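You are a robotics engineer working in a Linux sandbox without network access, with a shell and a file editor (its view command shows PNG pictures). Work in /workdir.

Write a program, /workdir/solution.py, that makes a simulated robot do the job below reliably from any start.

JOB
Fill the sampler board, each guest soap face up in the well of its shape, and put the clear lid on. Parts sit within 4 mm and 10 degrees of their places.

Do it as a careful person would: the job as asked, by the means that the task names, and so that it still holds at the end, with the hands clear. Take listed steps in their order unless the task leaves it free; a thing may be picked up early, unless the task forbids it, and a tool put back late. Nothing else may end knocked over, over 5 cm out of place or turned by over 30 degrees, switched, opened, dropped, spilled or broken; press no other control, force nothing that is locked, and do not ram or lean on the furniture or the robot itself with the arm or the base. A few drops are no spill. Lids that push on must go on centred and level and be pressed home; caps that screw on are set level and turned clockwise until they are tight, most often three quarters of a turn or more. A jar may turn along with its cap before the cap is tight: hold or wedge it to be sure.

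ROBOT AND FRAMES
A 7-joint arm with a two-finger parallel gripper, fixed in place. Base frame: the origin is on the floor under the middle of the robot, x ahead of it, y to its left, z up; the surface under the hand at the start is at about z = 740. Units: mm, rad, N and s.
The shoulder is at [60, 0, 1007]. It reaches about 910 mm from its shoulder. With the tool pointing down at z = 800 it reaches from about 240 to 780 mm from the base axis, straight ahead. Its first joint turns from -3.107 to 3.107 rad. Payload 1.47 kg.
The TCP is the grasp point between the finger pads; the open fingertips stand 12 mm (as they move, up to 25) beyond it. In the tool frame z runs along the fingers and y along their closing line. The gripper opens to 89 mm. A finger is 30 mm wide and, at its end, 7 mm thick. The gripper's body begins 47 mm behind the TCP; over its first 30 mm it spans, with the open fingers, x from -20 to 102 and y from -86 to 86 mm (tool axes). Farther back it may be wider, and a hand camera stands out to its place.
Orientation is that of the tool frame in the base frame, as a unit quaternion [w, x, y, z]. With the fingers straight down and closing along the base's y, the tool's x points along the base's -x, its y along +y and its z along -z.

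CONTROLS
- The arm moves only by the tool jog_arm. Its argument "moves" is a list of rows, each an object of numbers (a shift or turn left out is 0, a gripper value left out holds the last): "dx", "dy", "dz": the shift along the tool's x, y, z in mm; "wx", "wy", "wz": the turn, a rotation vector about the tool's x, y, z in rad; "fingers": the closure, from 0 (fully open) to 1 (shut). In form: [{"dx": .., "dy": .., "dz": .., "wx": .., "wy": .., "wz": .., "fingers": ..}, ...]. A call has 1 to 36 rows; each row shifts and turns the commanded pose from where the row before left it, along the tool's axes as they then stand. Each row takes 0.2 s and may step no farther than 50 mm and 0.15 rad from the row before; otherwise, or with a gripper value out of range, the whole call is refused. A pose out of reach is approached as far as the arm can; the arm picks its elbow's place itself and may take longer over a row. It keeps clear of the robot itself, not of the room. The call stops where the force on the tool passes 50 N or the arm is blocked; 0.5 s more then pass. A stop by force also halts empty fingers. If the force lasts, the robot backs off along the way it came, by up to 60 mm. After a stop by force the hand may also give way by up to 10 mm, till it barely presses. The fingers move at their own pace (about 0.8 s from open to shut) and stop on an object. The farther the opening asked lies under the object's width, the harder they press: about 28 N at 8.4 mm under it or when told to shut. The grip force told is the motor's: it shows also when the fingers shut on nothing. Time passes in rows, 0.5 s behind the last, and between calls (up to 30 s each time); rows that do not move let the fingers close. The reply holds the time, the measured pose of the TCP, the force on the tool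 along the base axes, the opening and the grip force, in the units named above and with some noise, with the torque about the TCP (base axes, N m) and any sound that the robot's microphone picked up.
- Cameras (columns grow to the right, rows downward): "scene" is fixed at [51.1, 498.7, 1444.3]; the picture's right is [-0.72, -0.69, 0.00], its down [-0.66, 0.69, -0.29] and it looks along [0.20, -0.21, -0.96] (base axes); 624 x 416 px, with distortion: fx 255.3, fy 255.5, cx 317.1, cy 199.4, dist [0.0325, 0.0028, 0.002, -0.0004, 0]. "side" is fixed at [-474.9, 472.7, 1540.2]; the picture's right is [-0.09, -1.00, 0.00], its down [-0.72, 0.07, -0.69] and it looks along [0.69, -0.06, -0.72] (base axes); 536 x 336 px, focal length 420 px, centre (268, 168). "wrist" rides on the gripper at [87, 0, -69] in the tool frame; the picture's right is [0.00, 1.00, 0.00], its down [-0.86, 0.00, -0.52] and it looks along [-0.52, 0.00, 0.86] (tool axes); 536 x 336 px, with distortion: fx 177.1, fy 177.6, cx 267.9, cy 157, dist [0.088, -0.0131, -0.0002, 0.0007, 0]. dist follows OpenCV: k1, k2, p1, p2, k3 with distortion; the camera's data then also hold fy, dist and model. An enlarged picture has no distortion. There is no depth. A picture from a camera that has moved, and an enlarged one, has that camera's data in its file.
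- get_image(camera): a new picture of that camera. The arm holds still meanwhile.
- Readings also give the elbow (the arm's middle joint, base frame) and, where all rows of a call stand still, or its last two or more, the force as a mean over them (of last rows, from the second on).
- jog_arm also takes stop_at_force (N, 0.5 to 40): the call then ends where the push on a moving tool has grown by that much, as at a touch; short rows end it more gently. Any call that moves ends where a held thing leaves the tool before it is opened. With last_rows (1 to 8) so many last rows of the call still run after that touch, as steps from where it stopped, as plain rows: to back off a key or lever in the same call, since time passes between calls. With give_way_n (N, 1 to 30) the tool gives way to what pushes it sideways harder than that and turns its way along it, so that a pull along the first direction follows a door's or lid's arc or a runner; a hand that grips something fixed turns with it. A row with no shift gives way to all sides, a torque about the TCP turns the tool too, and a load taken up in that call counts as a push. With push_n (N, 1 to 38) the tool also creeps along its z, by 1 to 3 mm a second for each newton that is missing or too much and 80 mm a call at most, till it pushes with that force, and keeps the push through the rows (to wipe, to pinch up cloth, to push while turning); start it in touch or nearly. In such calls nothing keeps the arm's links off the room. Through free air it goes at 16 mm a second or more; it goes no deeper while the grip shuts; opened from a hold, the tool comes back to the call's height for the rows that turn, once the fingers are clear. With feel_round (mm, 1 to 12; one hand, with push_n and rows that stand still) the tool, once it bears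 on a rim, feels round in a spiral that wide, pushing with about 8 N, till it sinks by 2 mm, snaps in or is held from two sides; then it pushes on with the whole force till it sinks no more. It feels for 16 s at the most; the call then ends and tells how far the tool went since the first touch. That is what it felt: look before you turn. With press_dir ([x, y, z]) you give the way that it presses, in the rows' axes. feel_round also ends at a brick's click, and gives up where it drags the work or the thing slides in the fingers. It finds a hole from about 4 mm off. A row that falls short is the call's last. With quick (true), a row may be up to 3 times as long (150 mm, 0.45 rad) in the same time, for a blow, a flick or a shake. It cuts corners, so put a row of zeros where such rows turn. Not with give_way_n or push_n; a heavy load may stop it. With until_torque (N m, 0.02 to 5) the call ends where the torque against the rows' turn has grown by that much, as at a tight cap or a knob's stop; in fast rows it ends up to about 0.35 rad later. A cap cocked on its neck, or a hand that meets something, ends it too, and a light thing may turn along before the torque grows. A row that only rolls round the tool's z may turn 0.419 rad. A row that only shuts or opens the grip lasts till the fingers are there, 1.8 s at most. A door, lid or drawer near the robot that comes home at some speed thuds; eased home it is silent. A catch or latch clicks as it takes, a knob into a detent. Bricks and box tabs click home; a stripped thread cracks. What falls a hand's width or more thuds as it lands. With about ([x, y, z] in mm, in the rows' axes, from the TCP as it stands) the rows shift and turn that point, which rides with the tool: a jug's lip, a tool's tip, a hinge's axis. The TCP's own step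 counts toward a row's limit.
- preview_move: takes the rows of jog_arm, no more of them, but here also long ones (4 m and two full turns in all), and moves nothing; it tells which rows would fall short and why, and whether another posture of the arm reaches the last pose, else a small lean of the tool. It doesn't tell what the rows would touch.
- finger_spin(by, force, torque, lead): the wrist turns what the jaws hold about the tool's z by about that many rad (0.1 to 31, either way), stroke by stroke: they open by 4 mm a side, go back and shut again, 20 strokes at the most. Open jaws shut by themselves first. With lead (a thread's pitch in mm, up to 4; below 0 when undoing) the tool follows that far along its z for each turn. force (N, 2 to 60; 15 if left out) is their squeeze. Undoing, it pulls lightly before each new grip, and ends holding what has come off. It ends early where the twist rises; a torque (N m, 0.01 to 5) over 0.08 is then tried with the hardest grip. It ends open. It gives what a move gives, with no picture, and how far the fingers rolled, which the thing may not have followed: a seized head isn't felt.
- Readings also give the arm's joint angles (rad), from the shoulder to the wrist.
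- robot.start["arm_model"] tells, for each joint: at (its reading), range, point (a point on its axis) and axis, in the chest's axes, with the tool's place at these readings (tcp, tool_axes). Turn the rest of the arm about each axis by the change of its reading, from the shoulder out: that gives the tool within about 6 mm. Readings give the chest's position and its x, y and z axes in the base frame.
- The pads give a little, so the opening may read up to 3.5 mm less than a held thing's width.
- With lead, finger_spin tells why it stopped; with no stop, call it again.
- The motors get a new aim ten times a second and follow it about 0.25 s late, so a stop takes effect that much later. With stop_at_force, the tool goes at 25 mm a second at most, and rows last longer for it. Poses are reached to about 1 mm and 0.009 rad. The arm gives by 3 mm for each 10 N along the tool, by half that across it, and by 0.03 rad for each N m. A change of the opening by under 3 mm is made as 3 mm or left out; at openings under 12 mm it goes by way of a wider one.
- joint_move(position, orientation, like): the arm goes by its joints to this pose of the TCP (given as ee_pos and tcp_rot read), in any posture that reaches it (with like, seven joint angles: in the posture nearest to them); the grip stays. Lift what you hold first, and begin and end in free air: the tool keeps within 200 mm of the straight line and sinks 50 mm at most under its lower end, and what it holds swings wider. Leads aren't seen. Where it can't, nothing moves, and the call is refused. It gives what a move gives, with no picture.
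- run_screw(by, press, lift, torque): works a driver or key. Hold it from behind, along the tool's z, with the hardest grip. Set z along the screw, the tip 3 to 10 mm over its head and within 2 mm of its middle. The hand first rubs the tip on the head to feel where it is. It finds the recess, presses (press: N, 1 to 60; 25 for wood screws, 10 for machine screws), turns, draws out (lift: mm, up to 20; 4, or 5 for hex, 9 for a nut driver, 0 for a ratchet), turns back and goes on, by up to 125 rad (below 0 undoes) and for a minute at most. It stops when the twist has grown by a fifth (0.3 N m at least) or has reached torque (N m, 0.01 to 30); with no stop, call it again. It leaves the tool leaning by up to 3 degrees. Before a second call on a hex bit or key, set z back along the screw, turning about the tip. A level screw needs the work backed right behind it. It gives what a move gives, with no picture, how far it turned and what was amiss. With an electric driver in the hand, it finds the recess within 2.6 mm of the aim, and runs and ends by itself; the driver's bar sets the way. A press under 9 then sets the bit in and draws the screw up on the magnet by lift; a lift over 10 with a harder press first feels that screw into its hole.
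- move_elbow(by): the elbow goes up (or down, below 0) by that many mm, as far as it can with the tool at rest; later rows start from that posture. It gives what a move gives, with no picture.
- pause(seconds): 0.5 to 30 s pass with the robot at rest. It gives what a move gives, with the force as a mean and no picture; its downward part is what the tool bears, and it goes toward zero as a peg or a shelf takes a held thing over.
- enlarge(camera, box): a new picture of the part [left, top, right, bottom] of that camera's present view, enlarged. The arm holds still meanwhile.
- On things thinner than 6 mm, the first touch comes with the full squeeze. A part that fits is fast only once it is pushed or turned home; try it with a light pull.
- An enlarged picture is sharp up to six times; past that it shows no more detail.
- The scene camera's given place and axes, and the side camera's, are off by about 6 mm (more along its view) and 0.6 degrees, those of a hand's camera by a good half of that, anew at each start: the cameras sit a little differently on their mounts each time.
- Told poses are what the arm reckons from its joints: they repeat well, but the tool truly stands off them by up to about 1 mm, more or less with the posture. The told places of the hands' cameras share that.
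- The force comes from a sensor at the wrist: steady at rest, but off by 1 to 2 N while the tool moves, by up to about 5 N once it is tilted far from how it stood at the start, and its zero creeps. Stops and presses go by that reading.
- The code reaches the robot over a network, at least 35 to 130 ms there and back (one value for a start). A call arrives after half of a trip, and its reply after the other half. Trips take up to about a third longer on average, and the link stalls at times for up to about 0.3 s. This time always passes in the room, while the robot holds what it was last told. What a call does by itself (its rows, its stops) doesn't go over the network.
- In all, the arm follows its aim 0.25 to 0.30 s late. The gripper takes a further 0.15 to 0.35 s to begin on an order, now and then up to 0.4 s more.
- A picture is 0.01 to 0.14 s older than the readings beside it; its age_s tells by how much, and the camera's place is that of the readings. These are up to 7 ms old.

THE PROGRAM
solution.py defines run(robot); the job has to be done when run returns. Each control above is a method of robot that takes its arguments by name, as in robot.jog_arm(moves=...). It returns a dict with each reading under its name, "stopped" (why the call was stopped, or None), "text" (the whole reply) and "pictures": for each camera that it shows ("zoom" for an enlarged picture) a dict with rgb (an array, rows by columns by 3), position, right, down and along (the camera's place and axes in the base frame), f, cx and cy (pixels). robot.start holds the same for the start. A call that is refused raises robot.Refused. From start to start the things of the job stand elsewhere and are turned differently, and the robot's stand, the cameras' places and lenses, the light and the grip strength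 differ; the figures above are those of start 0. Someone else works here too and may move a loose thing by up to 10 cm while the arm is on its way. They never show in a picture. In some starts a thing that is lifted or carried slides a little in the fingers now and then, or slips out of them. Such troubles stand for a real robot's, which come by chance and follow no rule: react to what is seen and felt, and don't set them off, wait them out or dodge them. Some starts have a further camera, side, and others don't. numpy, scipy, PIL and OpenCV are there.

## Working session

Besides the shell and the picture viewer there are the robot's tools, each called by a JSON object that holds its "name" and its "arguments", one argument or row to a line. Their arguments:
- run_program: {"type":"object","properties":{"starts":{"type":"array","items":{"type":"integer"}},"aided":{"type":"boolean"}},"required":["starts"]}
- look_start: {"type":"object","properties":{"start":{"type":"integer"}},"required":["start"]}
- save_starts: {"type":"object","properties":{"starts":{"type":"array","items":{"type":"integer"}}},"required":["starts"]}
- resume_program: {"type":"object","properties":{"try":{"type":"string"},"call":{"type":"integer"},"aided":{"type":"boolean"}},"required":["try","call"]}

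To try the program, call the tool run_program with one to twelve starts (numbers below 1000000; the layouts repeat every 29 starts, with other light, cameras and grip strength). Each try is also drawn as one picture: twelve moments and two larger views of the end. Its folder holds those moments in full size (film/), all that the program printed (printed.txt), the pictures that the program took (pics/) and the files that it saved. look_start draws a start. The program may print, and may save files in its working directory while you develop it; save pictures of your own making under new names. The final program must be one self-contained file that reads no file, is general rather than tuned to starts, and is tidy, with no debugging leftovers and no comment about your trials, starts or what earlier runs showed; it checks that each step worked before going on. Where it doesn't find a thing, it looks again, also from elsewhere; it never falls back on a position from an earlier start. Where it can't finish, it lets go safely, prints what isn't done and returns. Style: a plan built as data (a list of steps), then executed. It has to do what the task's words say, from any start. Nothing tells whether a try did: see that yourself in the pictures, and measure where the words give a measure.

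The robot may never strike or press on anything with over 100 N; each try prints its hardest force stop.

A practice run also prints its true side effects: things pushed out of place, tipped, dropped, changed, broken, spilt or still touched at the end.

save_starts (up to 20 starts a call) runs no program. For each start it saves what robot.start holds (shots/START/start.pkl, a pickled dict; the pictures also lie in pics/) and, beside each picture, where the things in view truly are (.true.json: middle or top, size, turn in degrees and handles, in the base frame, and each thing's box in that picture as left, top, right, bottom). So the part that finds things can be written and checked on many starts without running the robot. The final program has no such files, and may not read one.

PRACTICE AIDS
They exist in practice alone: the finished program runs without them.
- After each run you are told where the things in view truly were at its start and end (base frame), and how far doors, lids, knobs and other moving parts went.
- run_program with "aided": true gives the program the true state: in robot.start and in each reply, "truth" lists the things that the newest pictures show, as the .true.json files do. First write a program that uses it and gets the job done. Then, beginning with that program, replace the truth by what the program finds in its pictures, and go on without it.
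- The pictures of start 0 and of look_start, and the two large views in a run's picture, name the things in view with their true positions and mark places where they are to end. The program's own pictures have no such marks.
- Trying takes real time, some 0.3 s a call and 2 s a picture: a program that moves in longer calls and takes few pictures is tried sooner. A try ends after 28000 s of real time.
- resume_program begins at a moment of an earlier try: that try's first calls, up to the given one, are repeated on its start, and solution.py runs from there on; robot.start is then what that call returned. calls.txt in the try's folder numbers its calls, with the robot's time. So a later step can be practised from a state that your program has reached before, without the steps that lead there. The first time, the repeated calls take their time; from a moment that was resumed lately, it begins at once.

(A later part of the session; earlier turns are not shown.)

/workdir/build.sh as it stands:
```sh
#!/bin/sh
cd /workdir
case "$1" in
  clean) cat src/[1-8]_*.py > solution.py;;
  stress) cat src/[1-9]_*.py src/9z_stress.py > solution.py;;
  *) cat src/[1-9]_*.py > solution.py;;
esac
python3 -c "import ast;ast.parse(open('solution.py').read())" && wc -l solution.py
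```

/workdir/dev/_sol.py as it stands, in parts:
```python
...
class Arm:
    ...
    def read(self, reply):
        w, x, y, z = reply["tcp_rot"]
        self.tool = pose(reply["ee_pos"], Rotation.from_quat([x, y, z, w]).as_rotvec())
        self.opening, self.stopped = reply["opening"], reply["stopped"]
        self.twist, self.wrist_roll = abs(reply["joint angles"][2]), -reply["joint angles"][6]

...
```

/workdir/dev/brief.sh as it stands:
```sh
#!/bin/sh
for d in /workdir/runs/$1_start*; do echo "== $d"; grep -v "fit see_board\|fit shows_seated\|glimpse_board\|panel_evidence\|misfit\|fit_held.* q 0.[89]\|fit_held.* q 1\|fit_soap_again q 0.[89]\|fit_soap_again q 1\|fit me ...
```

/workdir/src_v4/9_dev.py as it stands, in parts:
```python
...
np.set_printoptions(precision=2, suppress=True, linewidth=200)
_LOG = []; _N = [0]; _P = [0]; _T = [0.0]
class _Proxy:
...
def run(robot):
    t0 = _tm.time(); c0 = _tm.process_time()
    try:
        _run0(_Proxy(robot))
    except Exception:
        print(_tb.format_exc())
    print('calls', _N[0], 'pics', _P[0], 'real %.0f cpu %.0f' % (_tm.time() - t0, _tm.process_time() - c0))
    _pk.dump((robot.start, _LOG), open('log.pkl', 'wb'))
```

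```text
done: check the wells
   [195] fit find_lid       q 0.94 n 424 [ 0.26 -2.12 -0.26  0.48 -0.5   9.59]
   [195] best_move cost 0.4 direct 
   [197] fit measure_again  q 0.89 n 371 [ 0.29  0.35  0.36  0.36 -0.45  0.43]
   [200] fit measure_again  q 0.91 n 245 [-0.15 -0.23 -0.21  0.14 -0.1  -0.54]
   [200] pick ('lid', array([ 543.71, -173.82,  740.21]), 'tilt 0.00 width 27.8 opening 27.6 roll 1.15 twist 0.06', array([-0.53,  0.21,  0.78, -0.61,  2.22,  1.2 ])) 
   [203] fit_held_lid q 1.00 n 247 [-0.08  0.06 -0.02  0.24 -1.02 -2.33] 
   [204] fit see_board      q 0.93 n 235 [-0.    0.39 -0.12  0.12 -0.04 -1.28]
   [204] misfit 1.54 [ 1.19  0.86 59.6  -0.98 -5.56 -0.46]
   [207] fit_held_lid q 1.00 n 248 [-0.02  0.04 -0.09  0.83  0.23  0.46] 
   [207] fit glimpse_board  q 0.69 n 108 [-0.21 -0.16  0.05 -0.06  0.17 -0.15]
   [207] misfit 0.63 [-0.05 -0.59 13.67 -3.73  2.79 -0.28]
   [208] stop: stopped in row 13: the force on the tool changed by as much as was asked; the commanded po [-0.3, 0.1, -2.6] 27.6
   [208] short [ 0.35 -0.33  4.7  -5.24  0.17 -2.86]
done: put the lid on
   [213] fit check_lid      q 0.97 n 408 [ 0.06 -0.24  0.36  6.11 -3.7   0.13]
done: check the lid
calls 213 pics 98 real 295 cpu 27

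start 32: the program ran to its end; ended at 400 s after 264 calls; force stops 0; side effects: none; picture: runs/017_start32/film.png
truly, at the start (base frame, mm): sampler board middle [500.0, 115.0, 750.0], turned -91.0 degrees; heart guest soap middle [523.0, 335.0, 752.0], turned -176.0 degrees; star guest soap middle [637.0, -38.0, 752.0], turned -88.0 degrees; hexagon guest soap middle [377.0, 259.0, 752.0], turned -63.0 degrees; oval guest soap middle [696.0, 448.0, 752.0], turned 154.0 degrees; moon guest soap middle [330.0, -234.0, 752.0], turned 21.0 degrees; clover guest soap middle [759.0, 316.0, 752.0], turned -51.0 degrees; drop guest soap middle [514.0, -82.0, 752.0], turned 115.0 degrees; square guest soap middle [338.0, 96.0, 752.0], turned -72.0 degrees; triangle guest soap middle [705.0, 52.0, 752.0], turned 90.0 degrees; diamond guest soap middle [439.0, 372.0, 752.0], turned -91.0 degrees; clear sampler lid middle [604.0, -257.0, 771.0], turned -170.0 degrees
truly, at the end (base frame, mm): sampler board middle [500.0, 114.0, 750.0], turned -91.0 degrees; heart guest soap middle [532.0, 229.0, 762.0], turned -91.0 degrees; star guest soap middle [533.0, 171.0, 762.0], turned -91.0 degrees; hexagon guest soap middle [531.0, 113.0, 762.0], turned -92.0 degrees; oval guest soap middle [530.0, 58.0, 762.0], turned 89.0 degrees; moon guest soap middle [528.0, 1.0, 762.0], turned -91.0 degrees; clover guest soap middle [473.0, 228.0, 762.0], turned -91.0 degrees; drop guest soap middle [472.0, 172.0, 762.0], turned -91.0 degrees; square guest soap middle [471.0, 115.0, 762.0], turned -91.0 degrees; triangle guest soap middle [467.0, 54.0, 762.0], turned 149.0 degrees; diamond guest soap middle [469.0, 1.0, 762.0], turned -92.0 degrees; clear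 sampler lid middle [501.0, 114.0, 780.0], turned -91.0 degrees
-0.19  0.63  0.06 -6.12]
   [230] fit shows_seated   q 0.90 n  96 [ 0.25 -0.55 -0.17  0.66 -0.01  2.04]
   [230] fit shows_seated   q 1.00 n  85 [ 0.37 -0.01 -0.1   0.13  0.13 -8.28]
   [230] fit shows_seated   q 1.00 n 119 [ 0.36 -0.01 -0.05 -0.02 -0.08  3.92]
   [230] fit shows_seated   q 0.93 n  71 [-0.37 -0.23  0.08  0.29 -0.27  6.79]
   [230] fit shows_seated   q 1.00 n  96 [ 0.59  0.61 -0.23 -0.28 -0.03  0.45]
done: check the wells
   [233] fit find_lid       q 0.92 n 439 [ 0.57 -1.21 -0.24  0.24 -0.61  0.8 ]
   [233] best_move cost 0.2 direct 
   [235] fit measure_again  q 1.00 n 401 [-0.56  0.15  0.11 -0.34 -0.1  -2.73]
   [238] fit measure_again  q 1.00 n 240 [ 0.24 -0.14 -0.12 -0.18  0.03 -0.47]
   [238] pick ('lid', array([ 605.52, -256.92,  739.75]), 'tilt 0.00 width 27.8 opening 27.5 roll -0.95 twist 0.01', array([-0.26, -0.03, -0.12, -1.41,  1.97,  2.91])) 
   [241] fit_held_lid q 0.97 n 257 [ 1.67  0.25  4.41 -2.66 21.1  63.47] 
   [242] fit see_board      q 0.95 n 240 [ 0.05 -0.11 -0.04 -0.05 -0.1  -1.21]
   [242] misfit 12.59 [  1.63  -0.99  53.74  -3.84 -22.59 -63.9 ]
   [245] fit_held_lid q 0.91 n 267 [-0.09 -0.04 -0.06  0.37  1.45 -2.31] 
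   [246] fit see_board      q 0.92 n 234 [ 0.16  0.04 -0.12  0.01 -0.06  1.7 ]
   [246] misfit 1.38 [ 0.01 -1.   58.46 -2.11  0.51 -3.69]
   [249] fit_held_lid q 0.92 n 266 [ 0.   -0.03  0.09 -0.75 -0.45  0.2 ] 
   [249] fit glimpse_board  q 0.46 n 111 [-0.03  0.08  0.01  0.01 -0.02 -0.21]
   [249] misfit 1.20 [-0.46 -0.01 15.08 -2.48  1.19  4.53]
   [252] fit_held_lid q 0.91 n 266 [ 0.01 -0.04 -0.   -0.14 -0.01  0.06] 
   [252] fit glimpse_board  q 0.46 n 112 [-0.    0.11 -0.03  0.02 -0.01 -0.27]
   [252] misfit 1.25 [-0.47  0.02 14.33 -2.62  1.38  4.79]
   [255] fit_held_lid q 0.93 n 267 [ 0.01 -0.04 -0.01 -0.1  -0.18 -0.04] 
   [255] fit glimpse_board  q 0.46 n 109 [-0.09 -0.05  0.04  0.02  0.02  0.21]
   [255] misfit 1.31 [ 0.58 -0.27 13.73  4.24 -3.49 -4.03]
   [258] fit_held_lid q 0.94 n 269 [-0.07 -0.03  0.02 -0.39 -0.04 -0.33] 
   [258] fit glimpse_board  q 0.51 n 109 [ 0.12  0.04 -0.06 -0.09 -0.08 -0.35]
   [258] misfit 0.94 [ 0.21  0.83 15.41  0.08 -1.98  0.83]
   [259] stop: stopped in row 13: the force on the tool changed by as much as was asked; the commanded po [-0.2, 0.0, -2.0] 27.5
   [259] short [-0.26 -0.33  5.2   0.87 -3.74  0.71]
done: put the lid on
   [264] fit check_lid      q 0.96 n 416 [ 0.14 -1.29  0.25  3.15 -9.22 -0.65]
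done: check the lid
calls 264 pics 120 real 362 cpu 36

start 33: the program ran to its end; ended at 356 s after 228 calls; force stops 0; side effects: none; picture: runs/017_start33/film.png
truly, at the start (base frame, mm): sampler board middle [434.0, -302.0, 750.0], turned -52.0 degrees; heart guest soap middle [636.0, -100.0, 752.0], turned 128.0 degrees; star guest soap middle [401.0, -474.0, 752.0], turned 60.0 degrees; hexagon guest soap middle [621.0, -275.0, 752.0], turned -4.0 degrees; oval guest soap middle [722.0, 2.0, 752.0], turned 17.0 degrees; moon guest soap middle [266.0, -319.0, 752.0], turned -99.0 degrees; clover guest soap middle [534.0, 16.0, 752.0], turned 46.0 degrees; drop guest soap middle [191.0, -355.0, 752.0], turned -38.0 degrees; square guest soap middle [507.0, -123.0, 752.0], turned -171.0 degrees; triangle guest soap middle [870.0, -192.0, 752.0], turned -22.0 degrees; diamond guest soap middle [632.0, 48.0, 752.0], turned 75.0 degrees; clear sampler lid middle [291.0, -620.0, 771.0], turned 148.0 degrees
truly, at the end (base frame, mm): sampler board middle [434.0, -302.0, 750.0], turned -52.0 degrees; heart guest soap middle [388.0, -195.0, 762.0], turned -53.0 degrees; star guest soap middle [423.0, -239.0, 762.0], turned 91.0 degrees; hexagon guest soap middle [459.0, -284.0, 762.0], turned 7.0 degrees; oval guest soap middle [494.0, -329.0, 762.0], turned 128.0 degrees; moon guest soap middle [527.0, -374.0, 762.0], turned -52.0 degrees; clover guest soap middle [342.0, -230.0, 762.0], turned 38.0 degrees; drop guest soap middle [376.0, -275.0, 762.0], turned -52.0 degrees; square guest soap middle [411.0, -321.0, 762.0], turned 128.0 degrees; triangle guest soap middle [446.0, -372.0, 762.0], turned -172.0 degrees; diamond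 guest soap middle [480.0, -412.0, 762.0], turned -53.0 degrees; clear sampler lid middle [435.0, -303.0, 780.0], turned -52.0 degrees
42 -0.35]
   [200] fit_held_soap q 0.86 n 171 [ 0.01 -0.01  0.01  0.33 -1.22 -0.88] 
   [200] fit glimpse_board  q 0.60 n  25 [ 0.12  0.01 -0.03  0.    0.04  0.08]
   [200] misfit 0.40 [ 0.16 -0.36 14.87  0.56  1.29  0.32]
   [204] fit shows_seated   q 0.89 n  85 [ 0.41 -0.24 -0.34  1.1  -0.54  0.05]
done: seat the oval soap
   [206] fit see_board      q 0.99 n 116 [ 0.21  0.06 -0.02  0.    0.    1.25]
   [207] fit see_board      q 1.00 n 148 [-0.2  -0.23  0.01  0.02  0.   -1.23]
   [207] fit shows_seated   q 1.00 n 114 [ 0.02 -0.41  0.03  0.89 -0.09 -3.09]
   [207] fit shows_seated   q 0.98 n 100 [ 0.64 -0.48 -0.16  0.44  0.58 -3.29]
   [207] fit shows_seated   q 0.99 n  79 [ 0.29 -0.88  0.08  1.55  0.32 -1.41]
   [207] fit shows_seated   q 1.00 n  79 [-0.61 -0.75  0.    0.37 -1.54  3.27]
   [207] fit shows_seated   q 1.00 n  81 [ 0.75  0.09 -0.18  0.02  0.35 -2.94]
   [207] fit shows_seated   q 0.98 n  64 [ 0.27 -0.02 -0.1   0.2   0.35 -1.73]
   [207] fit shows_seated   q 1.00 n 111 [-0.04 -0.72  0.15  0.95 -0.1  -7.25]
   [207] fit shows_seated   q 1.00 n  91 [ 0.08 -0.72  0.04  0.76 -0.04  5.51]
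   [207] fit shows_seated   q 1.00 n  97 [-0.66  0.09  0.16 -0.18 -0.77 -4.67]
   [207] fit shows_seated   q 1.00 n  88 [ 0.55 -0.01 -0.13  0.56  0.3   1.44]
done: check the wells
   [210] fit find_lid       q 0.89 n 419 [ 1.55 -1.64 -0.34 -0.34 -0.55  0.47]
   [210] best_move cost 0.4 direct 
   [212] fit measure_again  q 1.00 n 375 [ 0.29  0.43  0.3  -0.06 -0.2  -3.76]
   [215] fit measure_again  q 1.00 n 258 [ 0.88 -0.45  0.05  0.02  0.04 -4.4 ]
   [215] pick ('lid', array([ 291.32, -620.23,  739.68]), 'tilt 0.00 width 27.8 opening 27.6 roll -0.95 twist 0.06', array([ 1.02,  0.03, -0.13,  0.1 ,  0.19,  1.35])) 
   [218] fit_held_lid q 0.92 n 261 [ 0.06  0.06 -0.02 -0.21  1.78 -5.71] 
   [219] fit see_board      q 0.97 n 236 [ 0.02  0.35  0.02  0.01 -0.01  0.04]
   [219] misfit 1.31 [ 0.48 -1.03 59.24 -1.14 -3.11  1.59]
   [222] fit_held_lid q 0.99 n 262 [ 0.13  0.04 -0.05 -0.18 -0.39  0.93] 
   [222] fit glimpse_board  q 0.59 n 102 [-0.01 -0.11  0.16 -0.09 -0.05 -0.04]
   [222] misfit 0.91 [ 0.49  0.64 14.55 -1.4  -2.71  0.61]
   [223] stop: stopped in row 13: the force on the tool changed by as much as was asked; the commanded po [-0.9, 0.2, -2.0] 27.6
   [223] short [ 0.69 -0.29  5.66  3.05 -3.41 -0.77]
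done: put the lid on
   [228] fit check_lid      q 0.94 n 406 [ 0.39 -0.39 -0.03  0.37 -7.68  1.26]
done: check the lid
calls 228 pics 102 real 313 cpu 26

start 34: the program ran to its end; ended at 410 s after 267 calls; force stops 0; side effects: none; picture: runs/017_start34/film.png
truly, at the start (base frame, mm): sampler board middle [324.0, 425.0, 750.0], turned -127.0 degrees; heart guest soap middle [-20.0, 595.0, 752.0], turned -12.0 degrees; star guest soap middle [454.0, 138.0, 752.0], turned -100.0 degrees; hexagon guest soap middle [15.0, 451.0, 752.0], turned -65.0 degrees; oval guest soap middle [126.0, 669.0, 752.0], turned 57.0 degrees; moon guest soap middle [670.0, 454.0, 752.0], turned -139.0 degrees; clover guest soap middle [233.0, 575.0, 752.0], turned -139.0 degrees; drop guest soap middle [494.0, 413.0, 752.0], turned -110.0 degrees; square guest soap middle [136.0, 457.0, 752.0], turned 63.0 degrees; triangle guest soap middle [436.0, 248.0, 752.0], turned 93.0 degrees; diamond guest soap middle [109.0, 750.0, 752.0], turned 127.0 degrees; clear sampler lid middle [661.0, 74.0, 771.0], turned -115.0 degrees
truly, at the end (base frame, mm): sampler board middle [323.0, 424.0, 750.0], turned -127.0 degrees; heart guest soap middle [415.0, 497.0, 762.0], turned -128.0 degrees; star guest soap middle [383.0, 452.0, 762.0], turned -56.0 degrees; hexagon guest soap middle [347.0, 406.0, 762.0], turned -68.0 degrees; oval guest soap middle [312.0, 361.0, 762.0], turned 52.0 degrees; moon guest soap middle [279.0, 316.0, 762.0], turned -127.0 degrees; clover guest soap middle [369.0, 533.0, 762.0], turned -127.0 degrees; drop guest soap middle [334.0, 487.0, 762.0], turned -126.0 degrees; square guest soap middle [299.0, 442.0, 762.0],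 turned 52.0 degrees; triangle guest soap middle [261.0, 396.0, 762.0], turned 112.0 degrees; diamond guest soap middle [230.0, 351.0, 762.0], turned 52.0 degrees; clear sampler lid middle [323.0, 423.0, 780.0], turned 53.0 degrees
.33  0.03 -3.28]
   [237] fit shows_seated   q 0.98 n 115 [ 0.39  0.5  -0.19  0.55  0.8  -8.91]
   [237] fit shows_seated   q 0.95 n 117 [-0.78  0.23 -0.28  0.01 -0.18 -4.05]
   [237] fit shows_seated   q 1.00 n 114 [ 0.29  0.66 -0.13 -0.43  0.83 -3.11]
   [237] fit shows_seated   q 0.90 n  91 [ 0.14  0.47  0.07 -0.21  0.17 -2.78]
   [237] fit shows_seated   q 1.00 n  85 [ 0.14 -0.01 -0.01  0.01  0.11 -6.7 ]
   [237] fit shows_seated   q 0.99 n 120 [-0.09  0.02  0.04  0.27 -0.18  3.36]
   [237] fit shows_seated   q 0.91 n  70 [-0.56  0.06 -0.1  -0.21 -0.74 10.15]
   [237] fit shows_seated   q 1.00 n  92 [-0.34  0.48 -0.24  0.35  0.23 -5.21]
done: check the wells
   [240] fit find_lid       q 1.00 n 442 [ 0.71  2.31 -0.17 -0.15 -0.31  7.3 ]
   [240] best_move cost 0.4 direct 
   [242] fit measure_again  q 1.00 n 403 [ 0.22 -0.38  0.06 -0.11 -0.28 -1.2 ]
   [245] fit measure_again  q 1.00 n 246 [-0.64 -0.73  0.03 -0.16 -0.19 -1.58]
   [245] pick ('lid', array([660.12,  74.26, 740.11]), 'tilt 0.00 width 27.8 opening 27.5 roll -0.44 twist 0.27', array([0.14, 0.67, 0.99, 0.69, 1.01, 0.02])) 
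   [248] fit_held_lid q 0.96 n 238 [ 0.22  0.04 -0.02  0.34  2.75 -6.28] 
   [249] fit see_board      q 0.91 n 211 [ 0.33  0.27 -0.    0.08  0.11 -0.62]
   [249] misfit 1.81 [-0.94 -0.65 59.62 -5.16  3.09  4.99]
   [252] fit_held_lid q 0.97 n 238 [-0.1  -0.   -0.07  0.46  0.74  0.68] 
   [252] fit glimpse_board  q 0.72 n  94 [-0.16  0.01 -0.07 -0.02  0.25  0.16]
   [252] misfit 1.11 [-0.24  0.42 14.55  4.38  0.82  3.75]
   [255] fit_held_lid q 0.94 n 238 [ 0.06 -0.    0.05 -0.37 -0.01  0.69] 
   [255] fit glimpse_board  q 0.72 n  94 [-0.02  0.05  0.06  0.08  0.12  0.01]
   [255] misfit 1.43 [-0.25  0.39 13.89  4.5  -0.16 -5.79]
   [258] fit_held_lid q 0.99 n 239 [-0.12  0.01  0.01  0.01 -0.28 -0.35] 
   [258] fit glimpse_board  q 0.74 n  95 [ 0.01  0.04  0.08  0.1   0.09 -0.06]
   [258] misfit 1.39 [ 0.5  -0.66 14.95 -6.59 -5.73  3.35]
   [261] fit_held_lid q 0.97 n 238 [ 0.07  0.   -0.01  0.07  0.21 -0.03] 
   [261] fit glimpse_board  q 0.70 n  97 [-0.03  0.04  0.01  0.07  0.12  0.02]
   [261] misfit 1.18 [ 0.18  0.46 14.16  4.41  4.49 -4.84]
   [262] stop: stopped in row 13: the force on the tool changed by as much as was asked; the commanded po [1.0, 0.7, -3.2] 27.5
   [262] short [ 0.35 -0.03  4.77 -3.94 -1.88 -1.55]
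done: put the lid on
   [267] fit check_lid      q 0.96 n 414 [-0.18 -1.15  0.11  7.38  4.35  4.36]
done: check the lid
calls 267 pics 120 real 371 cpu 48

start 35: the program ran to its end; ended at 349 s after 227 calls; force stops 0; side effects: none; picture: runs/017_start35/film.png
truly, at the start (base frame, mm): sampler board middle [531.0, 74.0, 750.0], turned 167.0 degrees; heart guest soap middle [691.0, 318.0, 752.0], turned -118.0 degrees; star guest soap middle [457.0, -139.0, 752.0], turned 22.0 degrees; hexagon guest soap middle [439.0, 313.0, 752.0], turned -122.0 degrees; oval guest soap middle [471.0, 460.0, 752.0], turned -77.0 degrees; moon guest soap middle [303.0, 41.0, 752.0], turned 3.0 degrees; clover guest soap middle [337.0, 403.0, 752.0], turned -166.0 degrees; drop guest soap middle [631.0, -83.0, 752.0], turned -53.0 degrees; square guest soap middle [618.0, 261.0, 752.0], turned 94.0 degrees; triangle guest soap middle [348.0, 326.0, 752.0], turned 135.0 degrees; diamond guest soap middle [675.0, 418.0, 752.0], turned -96.0 degrees; clear sampler lid middle [557.0, -294.0, 771.0], turned 171.0 degrees
truly, at the end (base frame, mm): sampler board middle [532.0, 74.0, 750.0], turned 167.0 degrees; heart guest soap middle [637.0, 20.0, 762.0], turned 167.0 degrees; star guest soap middle [581.0, 34.0, 762.0], turned 23.0 degrees; hexagon guest soap middle [526.0, 46.0, 762.0], turned -133.0 degrees; oval guest soap middle [470.0, 59.0, 762.0], turned -13.0 degrees; moon guest soap middle [415.0, 71.0, 762.0], turned 167.0 degrees; clover guest soap middle [650.0, 78.0, 762.0], turned 167.0 degrees; drop guest soap middle [594.0, 90.0, 762.0], turned 167.0 degrees; square guest soap middle [540.0, 104.0, 762.0], turned 76.0 degrees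; triangle guest soap middle [480.0, 120.0, 762.0], turned 46.0 degrees; diamond guest soap middle [429.0, 129.0, 762.0], turned 166.0 degrees; clear sampler lid middle [531.0, 74.0, 780.0], turned -13.0 degrees
soap
   [196] fit see_board      q 1.00 n 112 [ 0.26 -0.4  -0.13 -0.02  0.    1.14]
   [197] fit see_board      q 1.00 n 142 [-0.06 -0.1  -0.05 -0.02  0.   -0.23]
   [197] fit shows_seated   q 1.00 n 113 [-0.43  0.31 -0.   -0.01 -0.83 -0.79]
   [197] fit shows_seated   q 1.00 n  98 [ 0.47  0.05 -0.   -0.06  0.5   3.19]
   [197] fit shows_seated   q 0.97 n 115 [  0.4    0.06  -0.19   0.65  -0.42 -10.85]
   [197] fit shows_seated   q 0.97 n 115 [0.88 0.29 0.01 0.1  1.05 2.95]
   [197] fit shows_seated   q 1.00 n 114 [ 0.53  0.35 -0.2  -0.01  0.51  0.53]
   [197] fit shows_seated   q 0.92 n  91 [ 0.13  0.21 -0.01 -0.14 -0.15 -7.09]
   [197] fit shows_seated   q 1.00 n  85 [  0.81  -0.36  -0.17   0.21   0.85 -12.92]
   [197] fit shows_seated   q 1.00 n 120 [ 0.46  0.31  0.04 -0.19  0.23 -1.79]
   [197] fit shows_seated   q 1.00 n  70 [-0.21  0.21 -0.05 -0.29 -0.21  2.67]
   [197] fit shows_seated   q 0.98 n  92 [ 0.1   0.46 -0.17 -0.   -0.31 -2.99]
done: check the wells
   [200] fit find_lid       q 0.72 n 442 [  1.04  -1.24  -0.52  -0.05  -0.86 -15.63]
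   [206] fit_fallen_lid q 0.92 n 1304 [ 559.65 -292.68  740.67] yaw 171 tilt 1 (4.0 s)
   [206] best_move cost 0.5 direct 
   [208] fit measure_again  q 0.99 n 399 [-1.59 -0.17 -0.28 -0.93  0.31 -4.5 ]
   [211] fit measure_again  q 1.00 n 225 [-1.53  0.56 -0.23 -0.41  0.11 -0.14]
   [211] pick ('lid', array([ 559.65, -292.68,  740.67]), 'tilt 0.02 width 27.8 opening 27.5 roll -0.99 twist 0.39', array([ 0.6 ,  1.41,  0.33, -0.84,  3.5 , -2.97])) 
   [214] fit_held_lid q 0.95 n 238 [  0.39   0.14   3.96 -11.69   4.67   1.68] 
   [215] fit see_board      q 1.00 n 212 [-0.04 -0.11 -0.06 -0.01  0.01 -0.26]
   [215] misfit 1.80 [  0.26   0.88  55.15   4.13 -14.12  -5.4 ]
   [218] fit_held_lid q 0.95 n 230 [ 0.01 -0.01 -0.02 -0.7   0.85 -0.23] 
   [218] fit glimpse_board  q 0.78 n  98 [ 0.13  0.07 -0.16 -0.05 -0.1   0.07]
   [218] misfit 1.83 [-0.25  0.55 13.94  0.95  0.67  7.38]
   [221] fit_held_lid q 0.98 n 229 [ 0.   -0.02  0.03  0.47 -0.09  0.22] 
   [221] fit glimpse_board  q 0.80 n  96 [-0.33 -0.02  0.11 -0.    0.23 -0.15]
   [221] misfit 0.46 [-0.19  0.2  14.37  1.38  1.06 -1.24]
   [222] stop: stopped in row 13: the force on the tool changed by as much as was asked; the commanded po [0.4, 0.4, -0.7] 27.9
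   [222] short [-0.32 -0.25  4.8  -1.79  0.66  1.53]
done: put the lid on
   [227] fit check_lid      q 0.92 n 409 [-0.15 -0.78  0.21  4.77 -4.86  2.36]
done: check the lid
calls 227 pics 105 real 316 cpu 32

start 36: the program ran to its end; ended at 364 s after 228 calls; force stops 0; side effects: none; picture: runs/017_start36/film.png
truly, at the start (base frame, mm): sampler board middle [643.0, 48.0, 750.0], turned 1.0 degrees; heart guest soap middle [374.0, 397.0, 752.0], turned -65.0 degrees; star guest soap middle [310.0, 73.0, 752.0], turned -159.0 degrees; hexagon guest soap middle [697.0, 165.0, 752.0], turned -79.0 degrees; oval guest soap middle [674.0, 443.0, 752.0], turned 147.0 degrees; moon guest soap middle [328.0, 180.0, 752.0], turned -168.0 degrees; clover guest soap middle [485.0, 163.0, 752.0], turned 19.0 degrees; drop guest soap middle [362.0, 245.0, 752.0], turned 110.0 degrees; square guest soap middle [521.0, 539.0, 752.0], turned -57.0 degrees; triangle guest soap middle [338.0, 493.0, 752.0], turned -51.0 degrees; diamond guest soap middle [424.0, 561.0, 752.0], turned -85.0 degrees; clear sampler lid middle [475.0, -273.0, 771.0], turned 19.0 degrees
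truly, at the end (base frame, mm): sampler board middle [643.0, 48.0, 750.0], turned 1.0 degrees; heart guest soap middle [529.0, 75.0, 762.0], turned 1.0 degrees; star guest soap middle [587.0, 75.0, 762.0], turned -143.0 degrees; hexagon guest soap middle [643.0, 78.0, 762.0], turned -58.0 degrees; oval guest soap middle [700.0, 79.0, 762.0], turned -179.0 degrees; moon guest soap middle [756.0, 80.0, 762.0], turned 1.0 degrees; clover guest soap middle [531.0, 15.0, 762.0], turned -89.0 degrees; drop guest soap middle [587.0, 18.0, 762.0], turned 2.0 degrees; square guest soap middle [645.0, 18.0, 762.0], turned -89.0 degrees; triangle guest soap middle [706.0, 16.0, 762.0], turned -118.0 degrees; diamond guest soap middle [759.0, 20.0, 762.0], turned -179.0 degrees; clear sampler lid middle [643.0, 48.0, 780.0], turned -179.0 degrees
35 -1.99] 
   [194] fit glimpse_board  q 0.00 n   0 [0. 0. 0. 0. 0. 0.]
   [194] misfit 0.89 [-0.24  0.86 14.58 -1.12 -7.02  0.11]
   [198] fit shows_seated   q 1.00 n  89 [ 0.1  -0.14 -0.25  0.59  0.16 -7.73]
done: seat the oval soap
   [200] fit see_board      q 1.00 n 115 [ 0.2  -0.01  0.04 -0.    0.01 -0.6 ]
   [201] fit see_board      q 1.00 n 154 [-0.02 -0.16  0.09  0.01  0.02  0.82]
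   [201] fit shows_seated   q 0.96 n 114 [ 0.12 -0.26  0.04  0.46  0.13 -4.98]
   [201] fit shows_seated   q 0.99 n 100 [ 0.17 -0.23 -0.01  0.35  0.13 -3.43]
   [201] fit shows_seated   q 0.92 n  79 [ 0.44 -0.41  0.12  0.42  0.68  2.52]
   [201] fit shows_seated   q 1.00 n  79 [ 0.4   0.08 -0.16  0.38 -0.48  1.01]
   [201] fit shows_seated   q 1.00 n 113 [ 0.42  0.74 -0.22 -0.21  0.44  1.04]
   [201] fit shows_seated   q 0.98 n  86 [ 0.11 -0.25 -0.01  0.52 -0.11 -3.85]
   [201] fit shows_seated   q 1.00 n 111 [ 0.46 -0.15  0.11 -0.03  0.27  0.88]
   [201] fit shows_seated   q 1.00 n  91 [ 0.5   0.07 -0.06  0.31  0.35 -1.21]
   [201] fit shows_seated   q 1.00 n  97 [ 0.19  0.12 -0.08  0.17  0.18 -9.27]
   [201] fit shows_seated   q 0.85 n  89 [-0.09 -0.   -0.05  0.33  0.04 -2.04]
done: check the wells
   [204] fit find_lid       q 0.78 n 442 [ -1.66   0.83  -0.16   0.21  -0.47 -11.08]
   [210] fit_fallen_lid q 0.93 n 1264 [ 474.7  -273.61  740.57] yaw 19 tilt 0 (4.0 s)
   [210] best_move cost 0.4 direct 
   [212] fit measure_again  q 1.00 n 402 [-1.01 -0.27 -0.31 -0.5   0.09 -4.19]
   [215] fit measure_again  q 1.00 n 258 [-1.7  -0.06 -0.09 -0.28 -0.02 -1.07]
   [215] pick ('lid', array([ 474.7 , -273.61,  740.57]), 'tilt 0.01 width 27.8 opening 27.5 roll -0.73 twist 0.24', array([ 0.17,  1.28,  0.29, -2.58,  0.92,  2.15])) 
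   [218] fit_held_lid q 0.88 n 258 [ 0.08  0.04 -0.03  0.08  3.73 -6.75] 
   [219] fit see_board      q 0.93 n 236 [-0.38  0.26 -0.17  0.04  0.04  0.13]
   [219] misfit 0.75 [ 0.02 -0.05 59.01  0.61  1.18  4.17]
   [222] fit_held_lid q 0.93 n 258 [ 0.27  0.03 -0.01  0.07 -0.44 -0.08] 
   [222] fit glimpse_board  q 0.73 n 110 [ 0.06 -0.14 -0.04 -0.06 -0.13 -0.35]
   [222] misfit 1.00 [ 0.21 -0.28 14.78 -0.1   1.55  3.91]
   [223] stop: stopped in row 13: the force on the tool changed by as much as was asked; the commanded po [0.5, -0.3, -1.2] 27.5
   [223] short [ 0.63 -0.15  4.95 -0.45  6.37  4.73]
done: put the lid on
   [228] fit check_lid      q 0.95 n 412 [-0.47 -0.33  0.6   5.01 -4.35 -1.84]
done: check the lid
calls 228 pics 105 real 326 cpu 34

start 37: the program ran to its end; ended at 388 s after 263 calls; force stops 0; side effects: none; picture: runs/017_start37/film.png
truly, at the start (base frame, mm): sampler board middle [586.0, -34.0, 750.0], turned -174.0 degrees; heart guest soap middle [706.0, 196.0, 752.0], turned 134.0 degrees; star guest soap middle [325.0, 130.0, 752.0], turned -144.0 degrees; hexagon guest soap middle [439.0, 511.0, 752.0], turned 9.0 degrees; oval guest soap middle [526.0, 571.0, 752.0], turned -127.0 degrees; moon guest soap middle [486.0, -164.0, 752.0], turned 37.0 degrees; clover guest soap middle [360.0, 378.0, 752.0], turned -46.0 degrees; drop guest soap middle [357.0, -25.0, 752.0], turned 76.0 degrees; square guest soap middle [672.0, 115.0, 752.0], turned 159.0 degrees; triangle guest soap middle [541.0, 270.0, 752.0], turned -76.0 degrees; diamond guest soap middle [572.0, 392.0, 752.0], turned 162.0 degrees; clear sampler lid middle [517.0, -362.0, 771.0], turned -6.0 degrees
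truly, at the end (base frame, mm): sampler board middle [586.0, -33.0, 750.0], turned -174.0 degrees; heart guest soap middle [703.0, -51.0, 762.0], turned -173.0 degrees; star guest soap middle [647.0, -58.0, 762.0], turned -174.0 degrees; hexagon guest soap middle [590.0, -63.0, 762.0], turned -54.0 degrees; oval guest soap middle [534.0, -70.0, 762.0], turned -174.0 degrees; moon guest soap middle [477.0, -75.0, 762.0], turned -174.0 degrees; clover guest soap middle [697.0, 8.0, 762.0], turned -174.0 degrees; drop guest soap middle [641.0, 1.0, 762.0], turned -174.0 degrees; square guest soap middle [583.0, -3.0, 762.0], turned -174.0 degrees; triangle guest soap middle [530.0, -5.0, 762.0], turned -54.0 degrees; diamond guest soap middle [470.0, -15.0, 762.0], turned -174.0 degrees; clear sampler lid middle [586.0, -34.0, 780.0], turned 6.0 degrees
oard      q 1.00 n 227 [ 0.07  0.04  0.02  0.   -0.02 -0.62]
   [236] fit shows_seated   q 0.89 n 118 [-0.17 -0.34  0.06  0.94 -0.81  1.95]
   [236] fit shows_seated   q 1.00 n  94 [ 0.54  0.33 -0.11 -0.3   0.54  4.98]
   [236] fit shows_seated   q 0.98 n 115 [-0.32  0.64  0.03 -0.72 -1.29  1.59]
   [236] fit shows_seated   q 1.00 n  63 [ 0.29  0.16 -0.04 -0.12  0.34  5.65]
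   [236] fit shows_seated   q 0.99 n 114 [ 0.4  -0.36 -0.14  0.68 -0.22  1.12]
   [236] fit shows_seated   q 1.00 n 118 [-0.16 -0.34 -0.15  0.24 -0.19  1.03]
   [236] fit shows_seated   q 0.93 n 107 [-0.29 -0.03  0.08  0.08 -0.99  1.06]
   [236] fit shows_seated   q 0.95 n 120 [-0.04  0.1   0.06  0.13 -0.44 -0.44]
   [236] fit shows_seated   q 1.00 n  98 [ 0.61 -0.53 -0.1   0.55  0.62  1.03]
   [236] fit shows_seated   q 0.98 n 105 [ 0.25 -0.39 -0.09  0.68 -0.55 -0.78]
done: check the wells
   [239] fit find_lid       q 0.82 n 442 [-1.69  1.43  0.12 -0.01 -0.24 -0.81]
   [239] best_move cost 0.5 direct 
   [241] fit measure_again  q 1.00 n 403 [-0.29  0.05  0.14  0.   -0.09 -2.05]
   [244] fit measure_again  q 1.00 n 252 [ 0.47 -0.03  0.08 -0.02  0.02 -1.28]
   [244] pick ('lid', array([ 517.08, -362.63,  740.3 ]), 'tilt 0.00 width 27.8 opening 27.7 roll -0.70 twist 0.62', array([-0.49,  0.33, -0.24, -0.68,  2.24, -0.48])) 
   [247] fit_held_lid q 0.93 n 249 [ 0.16 -0.06  0.01 -0.51 -0.7  -0.09] 
   [248] fit see_board      q 0.99 n 231 [-0.33  0.26 -0.17 -0.07  0.01 -0.83]
   [248] misfit 1.07 [ 0.65  0.41 59.23  8.31  1.82 -2.1 ]
   [251] fit_held_lid q 0.96 n 249 [-0.11 -0.06 -0.06 -0.57  0.02 -0.16] 
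   [251] fit glimpse_board  q 0.98 n 111 [-0.06 -0.14 -0.01 -0.09  0.18 -0.32]
   [251] misfit 1.06 [ 0.29 -0.61 14.26  0.2  -0.61 -2.29]
   [254] fit_held_lid q 1.00 n 249 [ 0.04 -0.05  0.05  0.   -0.02 -0.41] 
   [254] fit glimpse_board  q 0.99 n 111 [-0.05 -0.01 -0.   -0.05  0.04  0.07]
   [254] misfit 1.48 [ 0.03 -0.26 14.75 -8.3  -3.18  7.35]
   [257] fit_held_lid q 1.00 n 249 [-0.04 -0.06  0.   -0.24 -0.05  0.32] 
   [257] fit glimpse_board  q 0.99 n 109 [ 0.22 -0.06 -0.23 -0.06 -0.19  0.07]
   [257] misfit 0.53 [ 0.22  0.05 14.52  0.13 -0.13 -2.27]
   [258] stop: stopped in row 13: the force on the tool changed by as much as was asked; the commanded po [-0.4, 0.1, -2.3] 27.7
   [258] short [ 0.09 -0.44  5.1  -3.01 -1.5  -0.93]
done: put the lid on
   [263] fit check_lid      q 1.00 n 419 [-0.4  -0.41  0.84 -3.09 -3.73 -0.26]
done: check the lid
calls 263 pics 120 real 364 cpu 38

start 38: the program ran to its end; ended at 366 s after 248 calls; force stops 0; side effects: none; picture: runs/017_start38/film.png
truly, at the start (base frame, mm): sampler board middle [441.0, 45.0, 750.0], turned 166.0 degrees; heart guest soap middle [568.0, 247.0, 752.0], turned -60.0 degrees; star guest soap middle [432.0, -164.0, 752.0], turned 154.0 degrees; hexagon guest soap middle [528.0, 451.0, 752.0], turned -66.0 degrees; oval guest soap middle [519.0, 373.0, 752.0], turned -38.0 degrees; moon guest soap middle [489.0, -288.0, 752.0], turned -108.0 degrees; clover guest soap middle [453.0, 232.0, 752.0], turned 163.0 degrees; drop guest soap middle [594.0, -141.0, 752.0], turned 60.0 degrees; square guest soap middle [326.0, 322.0, 752.0], turned -30.0 degrees; triangle guest soap middle [740.0, 119.0, 752.0], turned -3.0 degrees; diamond guest soap middle [664.0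, 98.0, 752.0], turned -33.0 degrees; clear sampler lid middle [508.0, -531.0, 771.0], turned -12.0 degrees
truly, at the end (base frame, mm): sampler board middle [442.0, 45.0, 750.0], turned 166.0 degrees; heart guest soap middle [546.0, -10.0, 762.0], turned 167.0 degrees; star guest soap middle [490.0, 2.0, 762.0], turned 166.0 degrees; hexagon guest soap middle [436.0, 16.0, 762.0], turned -73.0 degrees; oval guest soap middle [379.0, 30.0, 762.0], turned -14.0 degrees; moon guest soap middle [325.0, 42.0, 762.0], turned 167.0 degrees; clover guest soap middle [559.0, 47.0, 762.0], turned 166.0 degrees; drop guest soap middle [504.0, 60.0, 762.0], turned 167.0 degrees; square guest soap middle [449.0, 74.0, 762.0], turned -104.0 degrees; triangle guest soap middle [390.0, 91.0, 762.0], turned 47.0 degrees; diamond guest soap middle [338.0, 101.0, 762.0], turned -14.0 degrees; clear sampler lid middle [442.0, 46.0, 780.0], turned 166.0 degrees
board      q 1.00 n 143 [ 0.04 -0.2   0.08  0.04 -0.02 -1.84]
   [221] fit shows_seated   q 1.00 n 113 [ 0.32 -0.26 -0.04  0.45  0.08  4.26]
   [221] fit shows_seated   q 1.00 n  91 [ 0.66  0.13 -0.01 -0.09  0.65 -2.84]
   [221] fit shows_seated   q 0.98 n 116 [ 0.2   0.06 -0.17  0.78 -0.44  6.63]
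   [221] fit shows_seated   q 0.94 n  85 [ 0.08  0.01 -0.02  0.34  0.31  5.55]
   [221] fit shows_seated   q 1.00 n 113 [ 0.81  0.06 -0.15  0.7   0.96  2.71]
   [221] fit shows_seated   q 0.94 n  90 [-0.2  -0.49  0.04  0.78 -0.29 -2.38]
   [221] fit shows_seated   q 1.00 n  86 [ 0.42 -0.09 -0.09  0.11  0.4  -3.81]
   [221] fit shows_seated   q 1.00 n 122 [ 0.92 -0.57  0.07  0.72  1.   -9.15]
   [221] fit shows_seated   q 1.00 n  70 [ 0.33 -0.49  0.09  0.61  0.37  2.56]
   [221] fit shows_seated   q 0.95 n  93 [-0.16  0.35 -0.14  0.19 -0.67 -4.62]
done: check the wells
   [224] fit find_lid       q 0.85 n 302 [ 0.69 -2.34  0.06 -0.06 -0.05 -0.69]
   [224] best_move cost 0.3 direct 
   [226] fit measure_again  q 1.00 n 376 [ 0.14  1.05 -0.04 -0.38  0.21 -2.28]
   [229] fit measure_again  q 1.00 n 280 [-0.32  0.37 -0.01 -0.24  0.08 -0.54]
   [229] pick ('lid', array([ 508.22, -531.73,  740.25]), 'tilt 0.00 width 27.8 opening 27.5 roll -0.92 twist 0.01', array([-0.57,  0.13, -0.53, -0.63, -2.85, -2.66])) 
   [232] fit_held_lid q 0.94 n 272 [ 0.63 -0.05 -0.01 -0.67  2.04 -1.22] 
   [233] fit see_board      q 1.00 n 216 [-0.05  0.09 -0.15  0.1  -0.04 -0.35]
   [233] misfit 1.99 [-1.11 -0.7  58.69  2.98  5.24 -4.21]
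   [236] fit_held_lid q 0.97 n 276 [ 0.09 -0.01  0.01  0.45 -0.38 -0.36] 
   [236] fit glimpse_board  q 0.91 n 101 [-0.05 -0.05  0.04  0.08  0.   -0.06]
   [236] misfit 1.29 [ 0.52  0.01 14.71  1.5  -4.64  5.44]
   [239] fit_held_lid q 0.97 n 274 [-0.   -0.01 -0.04 -0.16 -0.2  -0.11] 
   [239] fit glimpse_board  q 0.90 n 101 [-0.22 -0.16  0.03  0.03  0.1  -0.17]
   [239] misfit 1.26 [ 0.11 -0.38 15.04 -4.46  1.71  5.16]
   [242] fit_held_lid q 0.99 n 274 [ 0.01 -0.01 -0.01 -0.12  0.06 -0.07] 
   [242] fit glimpse_board  q 0.90 n 101 [ 0.39 -0.07 -0.17 -0.02 -0.3   0.07]
   [242] misfit 0.66 [ 0.07 -0.11 14.33  1.03 -4.51 -3.2 ]
   [243] stop: stopped in row 13: the force on the tool changed by as much as was asked; the commanded po [0.5, 0.0, -2.0] 27.5
   [243] short [ 0.03  0.03  5.85 -5.03  0.72 -2.22]
done: put the lid on
   [248] fit check_lid      q 0.96 n 414 [-0.28  0.19  0.24  5.93 -4.19 -0.76]
done: check the lid
calls 248 pics 114 real 335 cpu 30
```

```bash
cd /workdir && dev/brief.sh 017 140 | grep -v "^done: \|check_lid\|find_lid q 0.[89]\|find_lid q 1\|short .* [45]\.[0-9]* " | head -c 12000
python3 - <<'E'
s=open('/workdir/src/9_dev.py').read()
if '_OUT' not in s:
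    s=s.replace("_LOG = [];","""import builtins as _bi
_OUT = []
def print(*a):
    line = ' '.join(map(str, a)); _OUT.append(line)
    if not line.startswith(('   [', 'done:')): _bi.print(line)
_LOG = [];""")
    s=s.replace("    _pk.dump(","    open('dev.txt', 'w').write('\\n'.join(_OUT) + '\\n')\n    _pk.dump(")
    open('/workdir/src/9_dev.py','w').write(s)
b=open('/workdir/dev/brief.sh').read()
b=b.replace('$d/printed.txt','$(ls $d/dev.txt $d/printed.txt 2>/dev/null | head -1)')
open('/workdir/dev/brief.sh','w').write(b)
E
./build.sh; df -h /workdir | tail -1
```

```text
== /workdir/runs/017_start29
 [17] fit_soap_again q 0.10 n 195 [ -1.69 -1.12 0. -0.02 0.01 174.65] 
seat the moon soap: the moon is not where it was
 [21] untwist twist 0.12 roll -0.02 
 [108] short [ 0.63 0.34 11.13 -2.66 1.85 1.97]
 [160] pick ('diamond', ([366.9 , 662.87, 740.08]), 'tilt 0.15 width 28.9 opening 28.8 roll -0.42 twist 0.39', ([ 0.45, -0.17, -0.17, -5.48,
 [177] pick ('square', ([-33.88, 727.12, 739.92]), 'tilt 0.15 width 34.0 opening 34.0 roll -0.11 twist 0.53', ([-0.22, -0.23, -0.64, -2.69, 
 [190] untwist twist 0.14 roll -0.02 
 [241] fit_held_lid q 0.77 n 241 [ 0.18 -1.21 -0.04 -6.84 -1.41 -1.78] 
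calls 251 pics 113 real 346 cpu 30
== /workdir/runs/017_start30
 [4] untwist twist 0.12 roll -0.02 
 [106] fit_standing_soap clover q 0.86 n 195 face 1.00 [ 0.31 -0.05 -0.1 ] 
 [123] best_move cost 12.3 stop [528.28 436.25 740.43] yaw 80 tilt 0 
 [128] pick ('diamond', ([709.56, 551.14, 740.47]), 'tilt 0.60 width 28.9 opening 28.8 roll -0.07 twist 0.07', ([ 0.01, -0.63, -0.14, -6.5 ,
 [131] short [ 0.87 0.05 12.15 -2. -4.11 0.43]
 [154] best_move cost 8.9 stop [557.65 402.43 740.43] yaw 40 tilt 0 
 [159] pick ('square', ([758.31, 417.69, 740.34]), 'tilt 0.60 width 34.0 opening 33.9 roll -0.79 twist 0.57', ([-0.43, -0.23, -0.54, -6.53, 
 [162] short [ 1.19 0.35 11.12 -2.02 -1.41 3.39]
 [167] untwist twist 0.12 roll -0.01 
 [204] fit_standing_soap oval q 0.87 n 183 face 1.00 [-2.09 -1.62 -0.14] 
 [204] best_move cost 6.2 stop [496.62 467.93 740.43] yaw 180 tilt 0 (2.3 s)
 [209] pick ('oval', ([563.28, 569.5 , 740.29]), 'tilt 0.38 width 28.0 opening 27.9 roll -1.20 twist 0.15', ([-0.68, -0.32, -0.54, -5.55, 0.
 [212] short [ 0.88 0.95 11.3 -1. -1.39 -0.26]
calls 256 pics 111 real 367 cpu 34
== /workdir/runs/017_start31
 [68] best_move cost 7.8 direct 
 [73] pick ('heart', ([469.71, 679.55, 740.22]), 'tilt 0.45 width 35.7 opening 35.6 roll 0.69 twist 0.51', ([-1.07, 0.16, -0.05, -2.02, 1.1 
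 [84] untwist twist 0.13 roll -0.02 
calls 213 pics 98 real 295 cpu 27
== /workdir/runs/017_start32
 [4] untwist twist 0.11 roll -0.01 
 [23] stop: stopped in row 4: the held thing left the tool; the commanded pose is now the measured one [0.2, -0.2, 0.0] 15.7
 [23] short [-168.38 -199.18 0.57 -2.94 -1.74 1724.39]
seat the moon soap: the moon slipped out of the fingers
 [28] untwist twist 0.12 roll 0.01 
 [128] best_move cost 4.6 direct 
 [133] pick ('clover', ([759.24, 316.47, 740.06]), 'tilt 0.30 width 34.4 opening 34.3 roll -0.81 twist 0.28', ([ 0.18, -0.15, -0.48, -0.71, 
 [196] best_move cost 5.1 stop [584.57 366.64 739.99] yaw 80 tilt 0 (2.2 s)
 [201] pick ('oval', ([696.06, 448.08, 739.85]), 'tilt 0.38 width 28.0 opening 28.1 roll 0.37 twist 0.69', ([ 0.2 , -0.15, -0.13, 1.72, -1.2
 [204] short [ 0.2 -0.05 11.54 -5.67 -0.01 0.26]
calls 264 pics 120 real 362 cpu 36
== /workdir/runs/017_start33
 [4] untwist twist 0.10 roll -0.02 
 [52] best_move cost 8.6 stop [ 362.57 -471.22 740.02] yaw -20 tilt 0 
 [57] pick ('triangle', ([ 869.16, -196.15, 739.84]), 'tilt 0.53 width 36.7 opening 36.8 roll -0.24 twist 0.08', ([ 0.14, 0.16, -0.16, -0.35
 [60] short [ 0.35 -0.11 11.58 -1.98 2.48 6.29]
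 [65] untwist twist 0.10 roll -0.01 
calls 228 pics 102 real 313 cpu 26
== /workdir/runs/017_start34
 [15] best_move cost 2.4 stop [608.93 329.05 740.28] yaw 120 tilt 0 
 [20] pick ('moon', ([668.34, 452.48, 740.06]), 'tilt 0.23 width 44.0 opening 44.1 roll 0.21 twist 0.23', ([ 0.15, -0.12, -0.08, 1.29, -1.02
 [23] short [ 0.61 0.14 11.41 -0.16 -1.39 3.87]
 [139] pick ('diamond', ([108.88, 749.24, 740.17]), 'tilt 0.23 width 28.9 opening 28.8 roll -0.33 twist 0.12', ([ 0.37, -0.16, 0.12, 1.06, 2
 [174] stop: stopped in row 5: the held thing left the tool; the commanded pose is now the measured one [0.5, -0.6, -0.6] 0.0
seat the drop soap: the drop slipped out of the fingers
 [188] stop: stopped in row 9: the held thing left the tool; the commanded pose is now the measured one [0.3, -0.6, -0.3] 0.0
seat the drop soap: the drop slipped out of the fingers
 [194] fit_standing_soap drop q 0.36 n 167 face 1.00 [2.83 0.36 0.06] 
 [194] colour_area 1172 
 [200] fit_fallen_soap drop q 0.82 n 420 [331.1 486.9 755.34] yaw -126 tilt 24 (13.6 s)
 [200] best_move cost 7.8 direct (3.8 s)
 [205] fit_soap_again q 0.70 n 152 [ 0.04 0.09 -0.02 -0.04 0.01 -5.6 ] 
 [205] pick ('drop', ([331.1 , 486.9 , 755.34]), 'tilt 0.21 width 29.0 opening 28.8 roll -1.00 twist 0.61', ([ 0.89, -0.24, 0.31, 4.04, 4.08
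 [216] untwist twist 0.04 roll 0.00 
calls 267 pics 120 real 371 cpu 48
== /workdir/runs/017_start35
 [4] untwist twist 0.10 roll 0.01 
 [34] untwist twist 0.08 roll -0.01 
 [109] fit_standing_soap clover q 0.86 n 185 face 1.00 [-0.12 -0.07 -0.04] 
 [128] fit_standing_soap diamond q 0.87 n 173 face 1.00 [-2.16 -1.48 0.49] 
 [128] best_move cost 4.3 direct 
 [133] pick ('diamond', ([676.46, 421.47, 740.31]), 'tilt 0.15 width 28.9 opening 28.8 roll -0.26 twist 0.24', ([ 0.05, 0.5 , -0.05, 2.72, 1
 [200] fit find_lid q 0.72 n 442 [ 1.04 -1.24 -0.52 -0.05 -0.86 -15.63]
 [206] fit_fallen_lid q 0.92 n 1304 [ 559.65 -292.68 740.67] yaw 171 tilt 1 (4.0 s)
calls 227 pics 105 real 316 cpu 32
== /workdir/runs/017_start36
 [4] untwist twist 0.13 roll -0.02 
 [17] best_move cost 4.0 direct 
 [85] untwist twist 0.12 roll -0.01 
 [139] fit_standing_soap square q 0.88 n 184 face 1.00 [ 1.82 2.11 -0.22] 
 [150] short [ 0.45 0.18 6.89 0.8 -0.45 -3.89]
 [189] pick ('oval', ([674.95, 442.81, 740.01]), 'tilt 0.23 width 28.0 opening 28.1 roll 0.24 twist 0.52', ([ 0.52, 0.13, -0.6 , -1.72, 3.92
 [204] fit find_lid q 0.78 n 442 [ -1.66 0.83 -0.16 0.21 -0.47 -11.08]
 [210] fit_fallen_lid q 0.93 n 1264 [ 474.7 -273.61 740.57] yaw 19 tilt 0 (4.0 s)
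calls 228 pics 105 real 326 cpu 34
== /workdir/runs/017_start37
 [4] untwist twist 0.14 roll -0.02 
 [63] short [-0.26 0.09 9.44 1.61 2.47 2.84]
 [71] short [ 0.32 -0.35 9.04 2.65 -3.63 -4.06]
 [83] short [-0.18 0.06 10.3 -0.27 2.9 5.76]
 [133] fit_soap_again q 0.10 n 185 [ 0.76 5.24 -0. 0. 0. -17. ] 
seat the clover soap: the clover is not where it was
 [164] fit_held_soap q 0.79 n 152 [ 0.55 -0.05 -0.25 -5.25 8.92 18.48] 
 [211] best_move cost 9.2 direct (2.4 s)
 [216] pick ('oval', ([525.99, 570.35, 740.04]), 'tilt 0.15 width 45.0 opening 44.8 roll 0.02 twist 0.07', ([ 0.76, 0.13, -0.15, -0.19, -1.0
calls 263 pics 120 real 364 cpu 38
== /workdir/runs/017_start38
 [4] untwist twist 0.12 roll 0.02 
 [64] short [ 0.22 -0.07 10.19 -3.26 0.34 -4.69]
 [72] short [ 0.04 -0.32 9.9 3.45 1. 0.06]
 [80] short [-0.14 0.04 10.99 -0.79 -2.14 -0.07]
calls 248 pics 114 real 335 cpu 30
1860 solution.py
/dev/vda        252G  6.5G   75G   8% /
```

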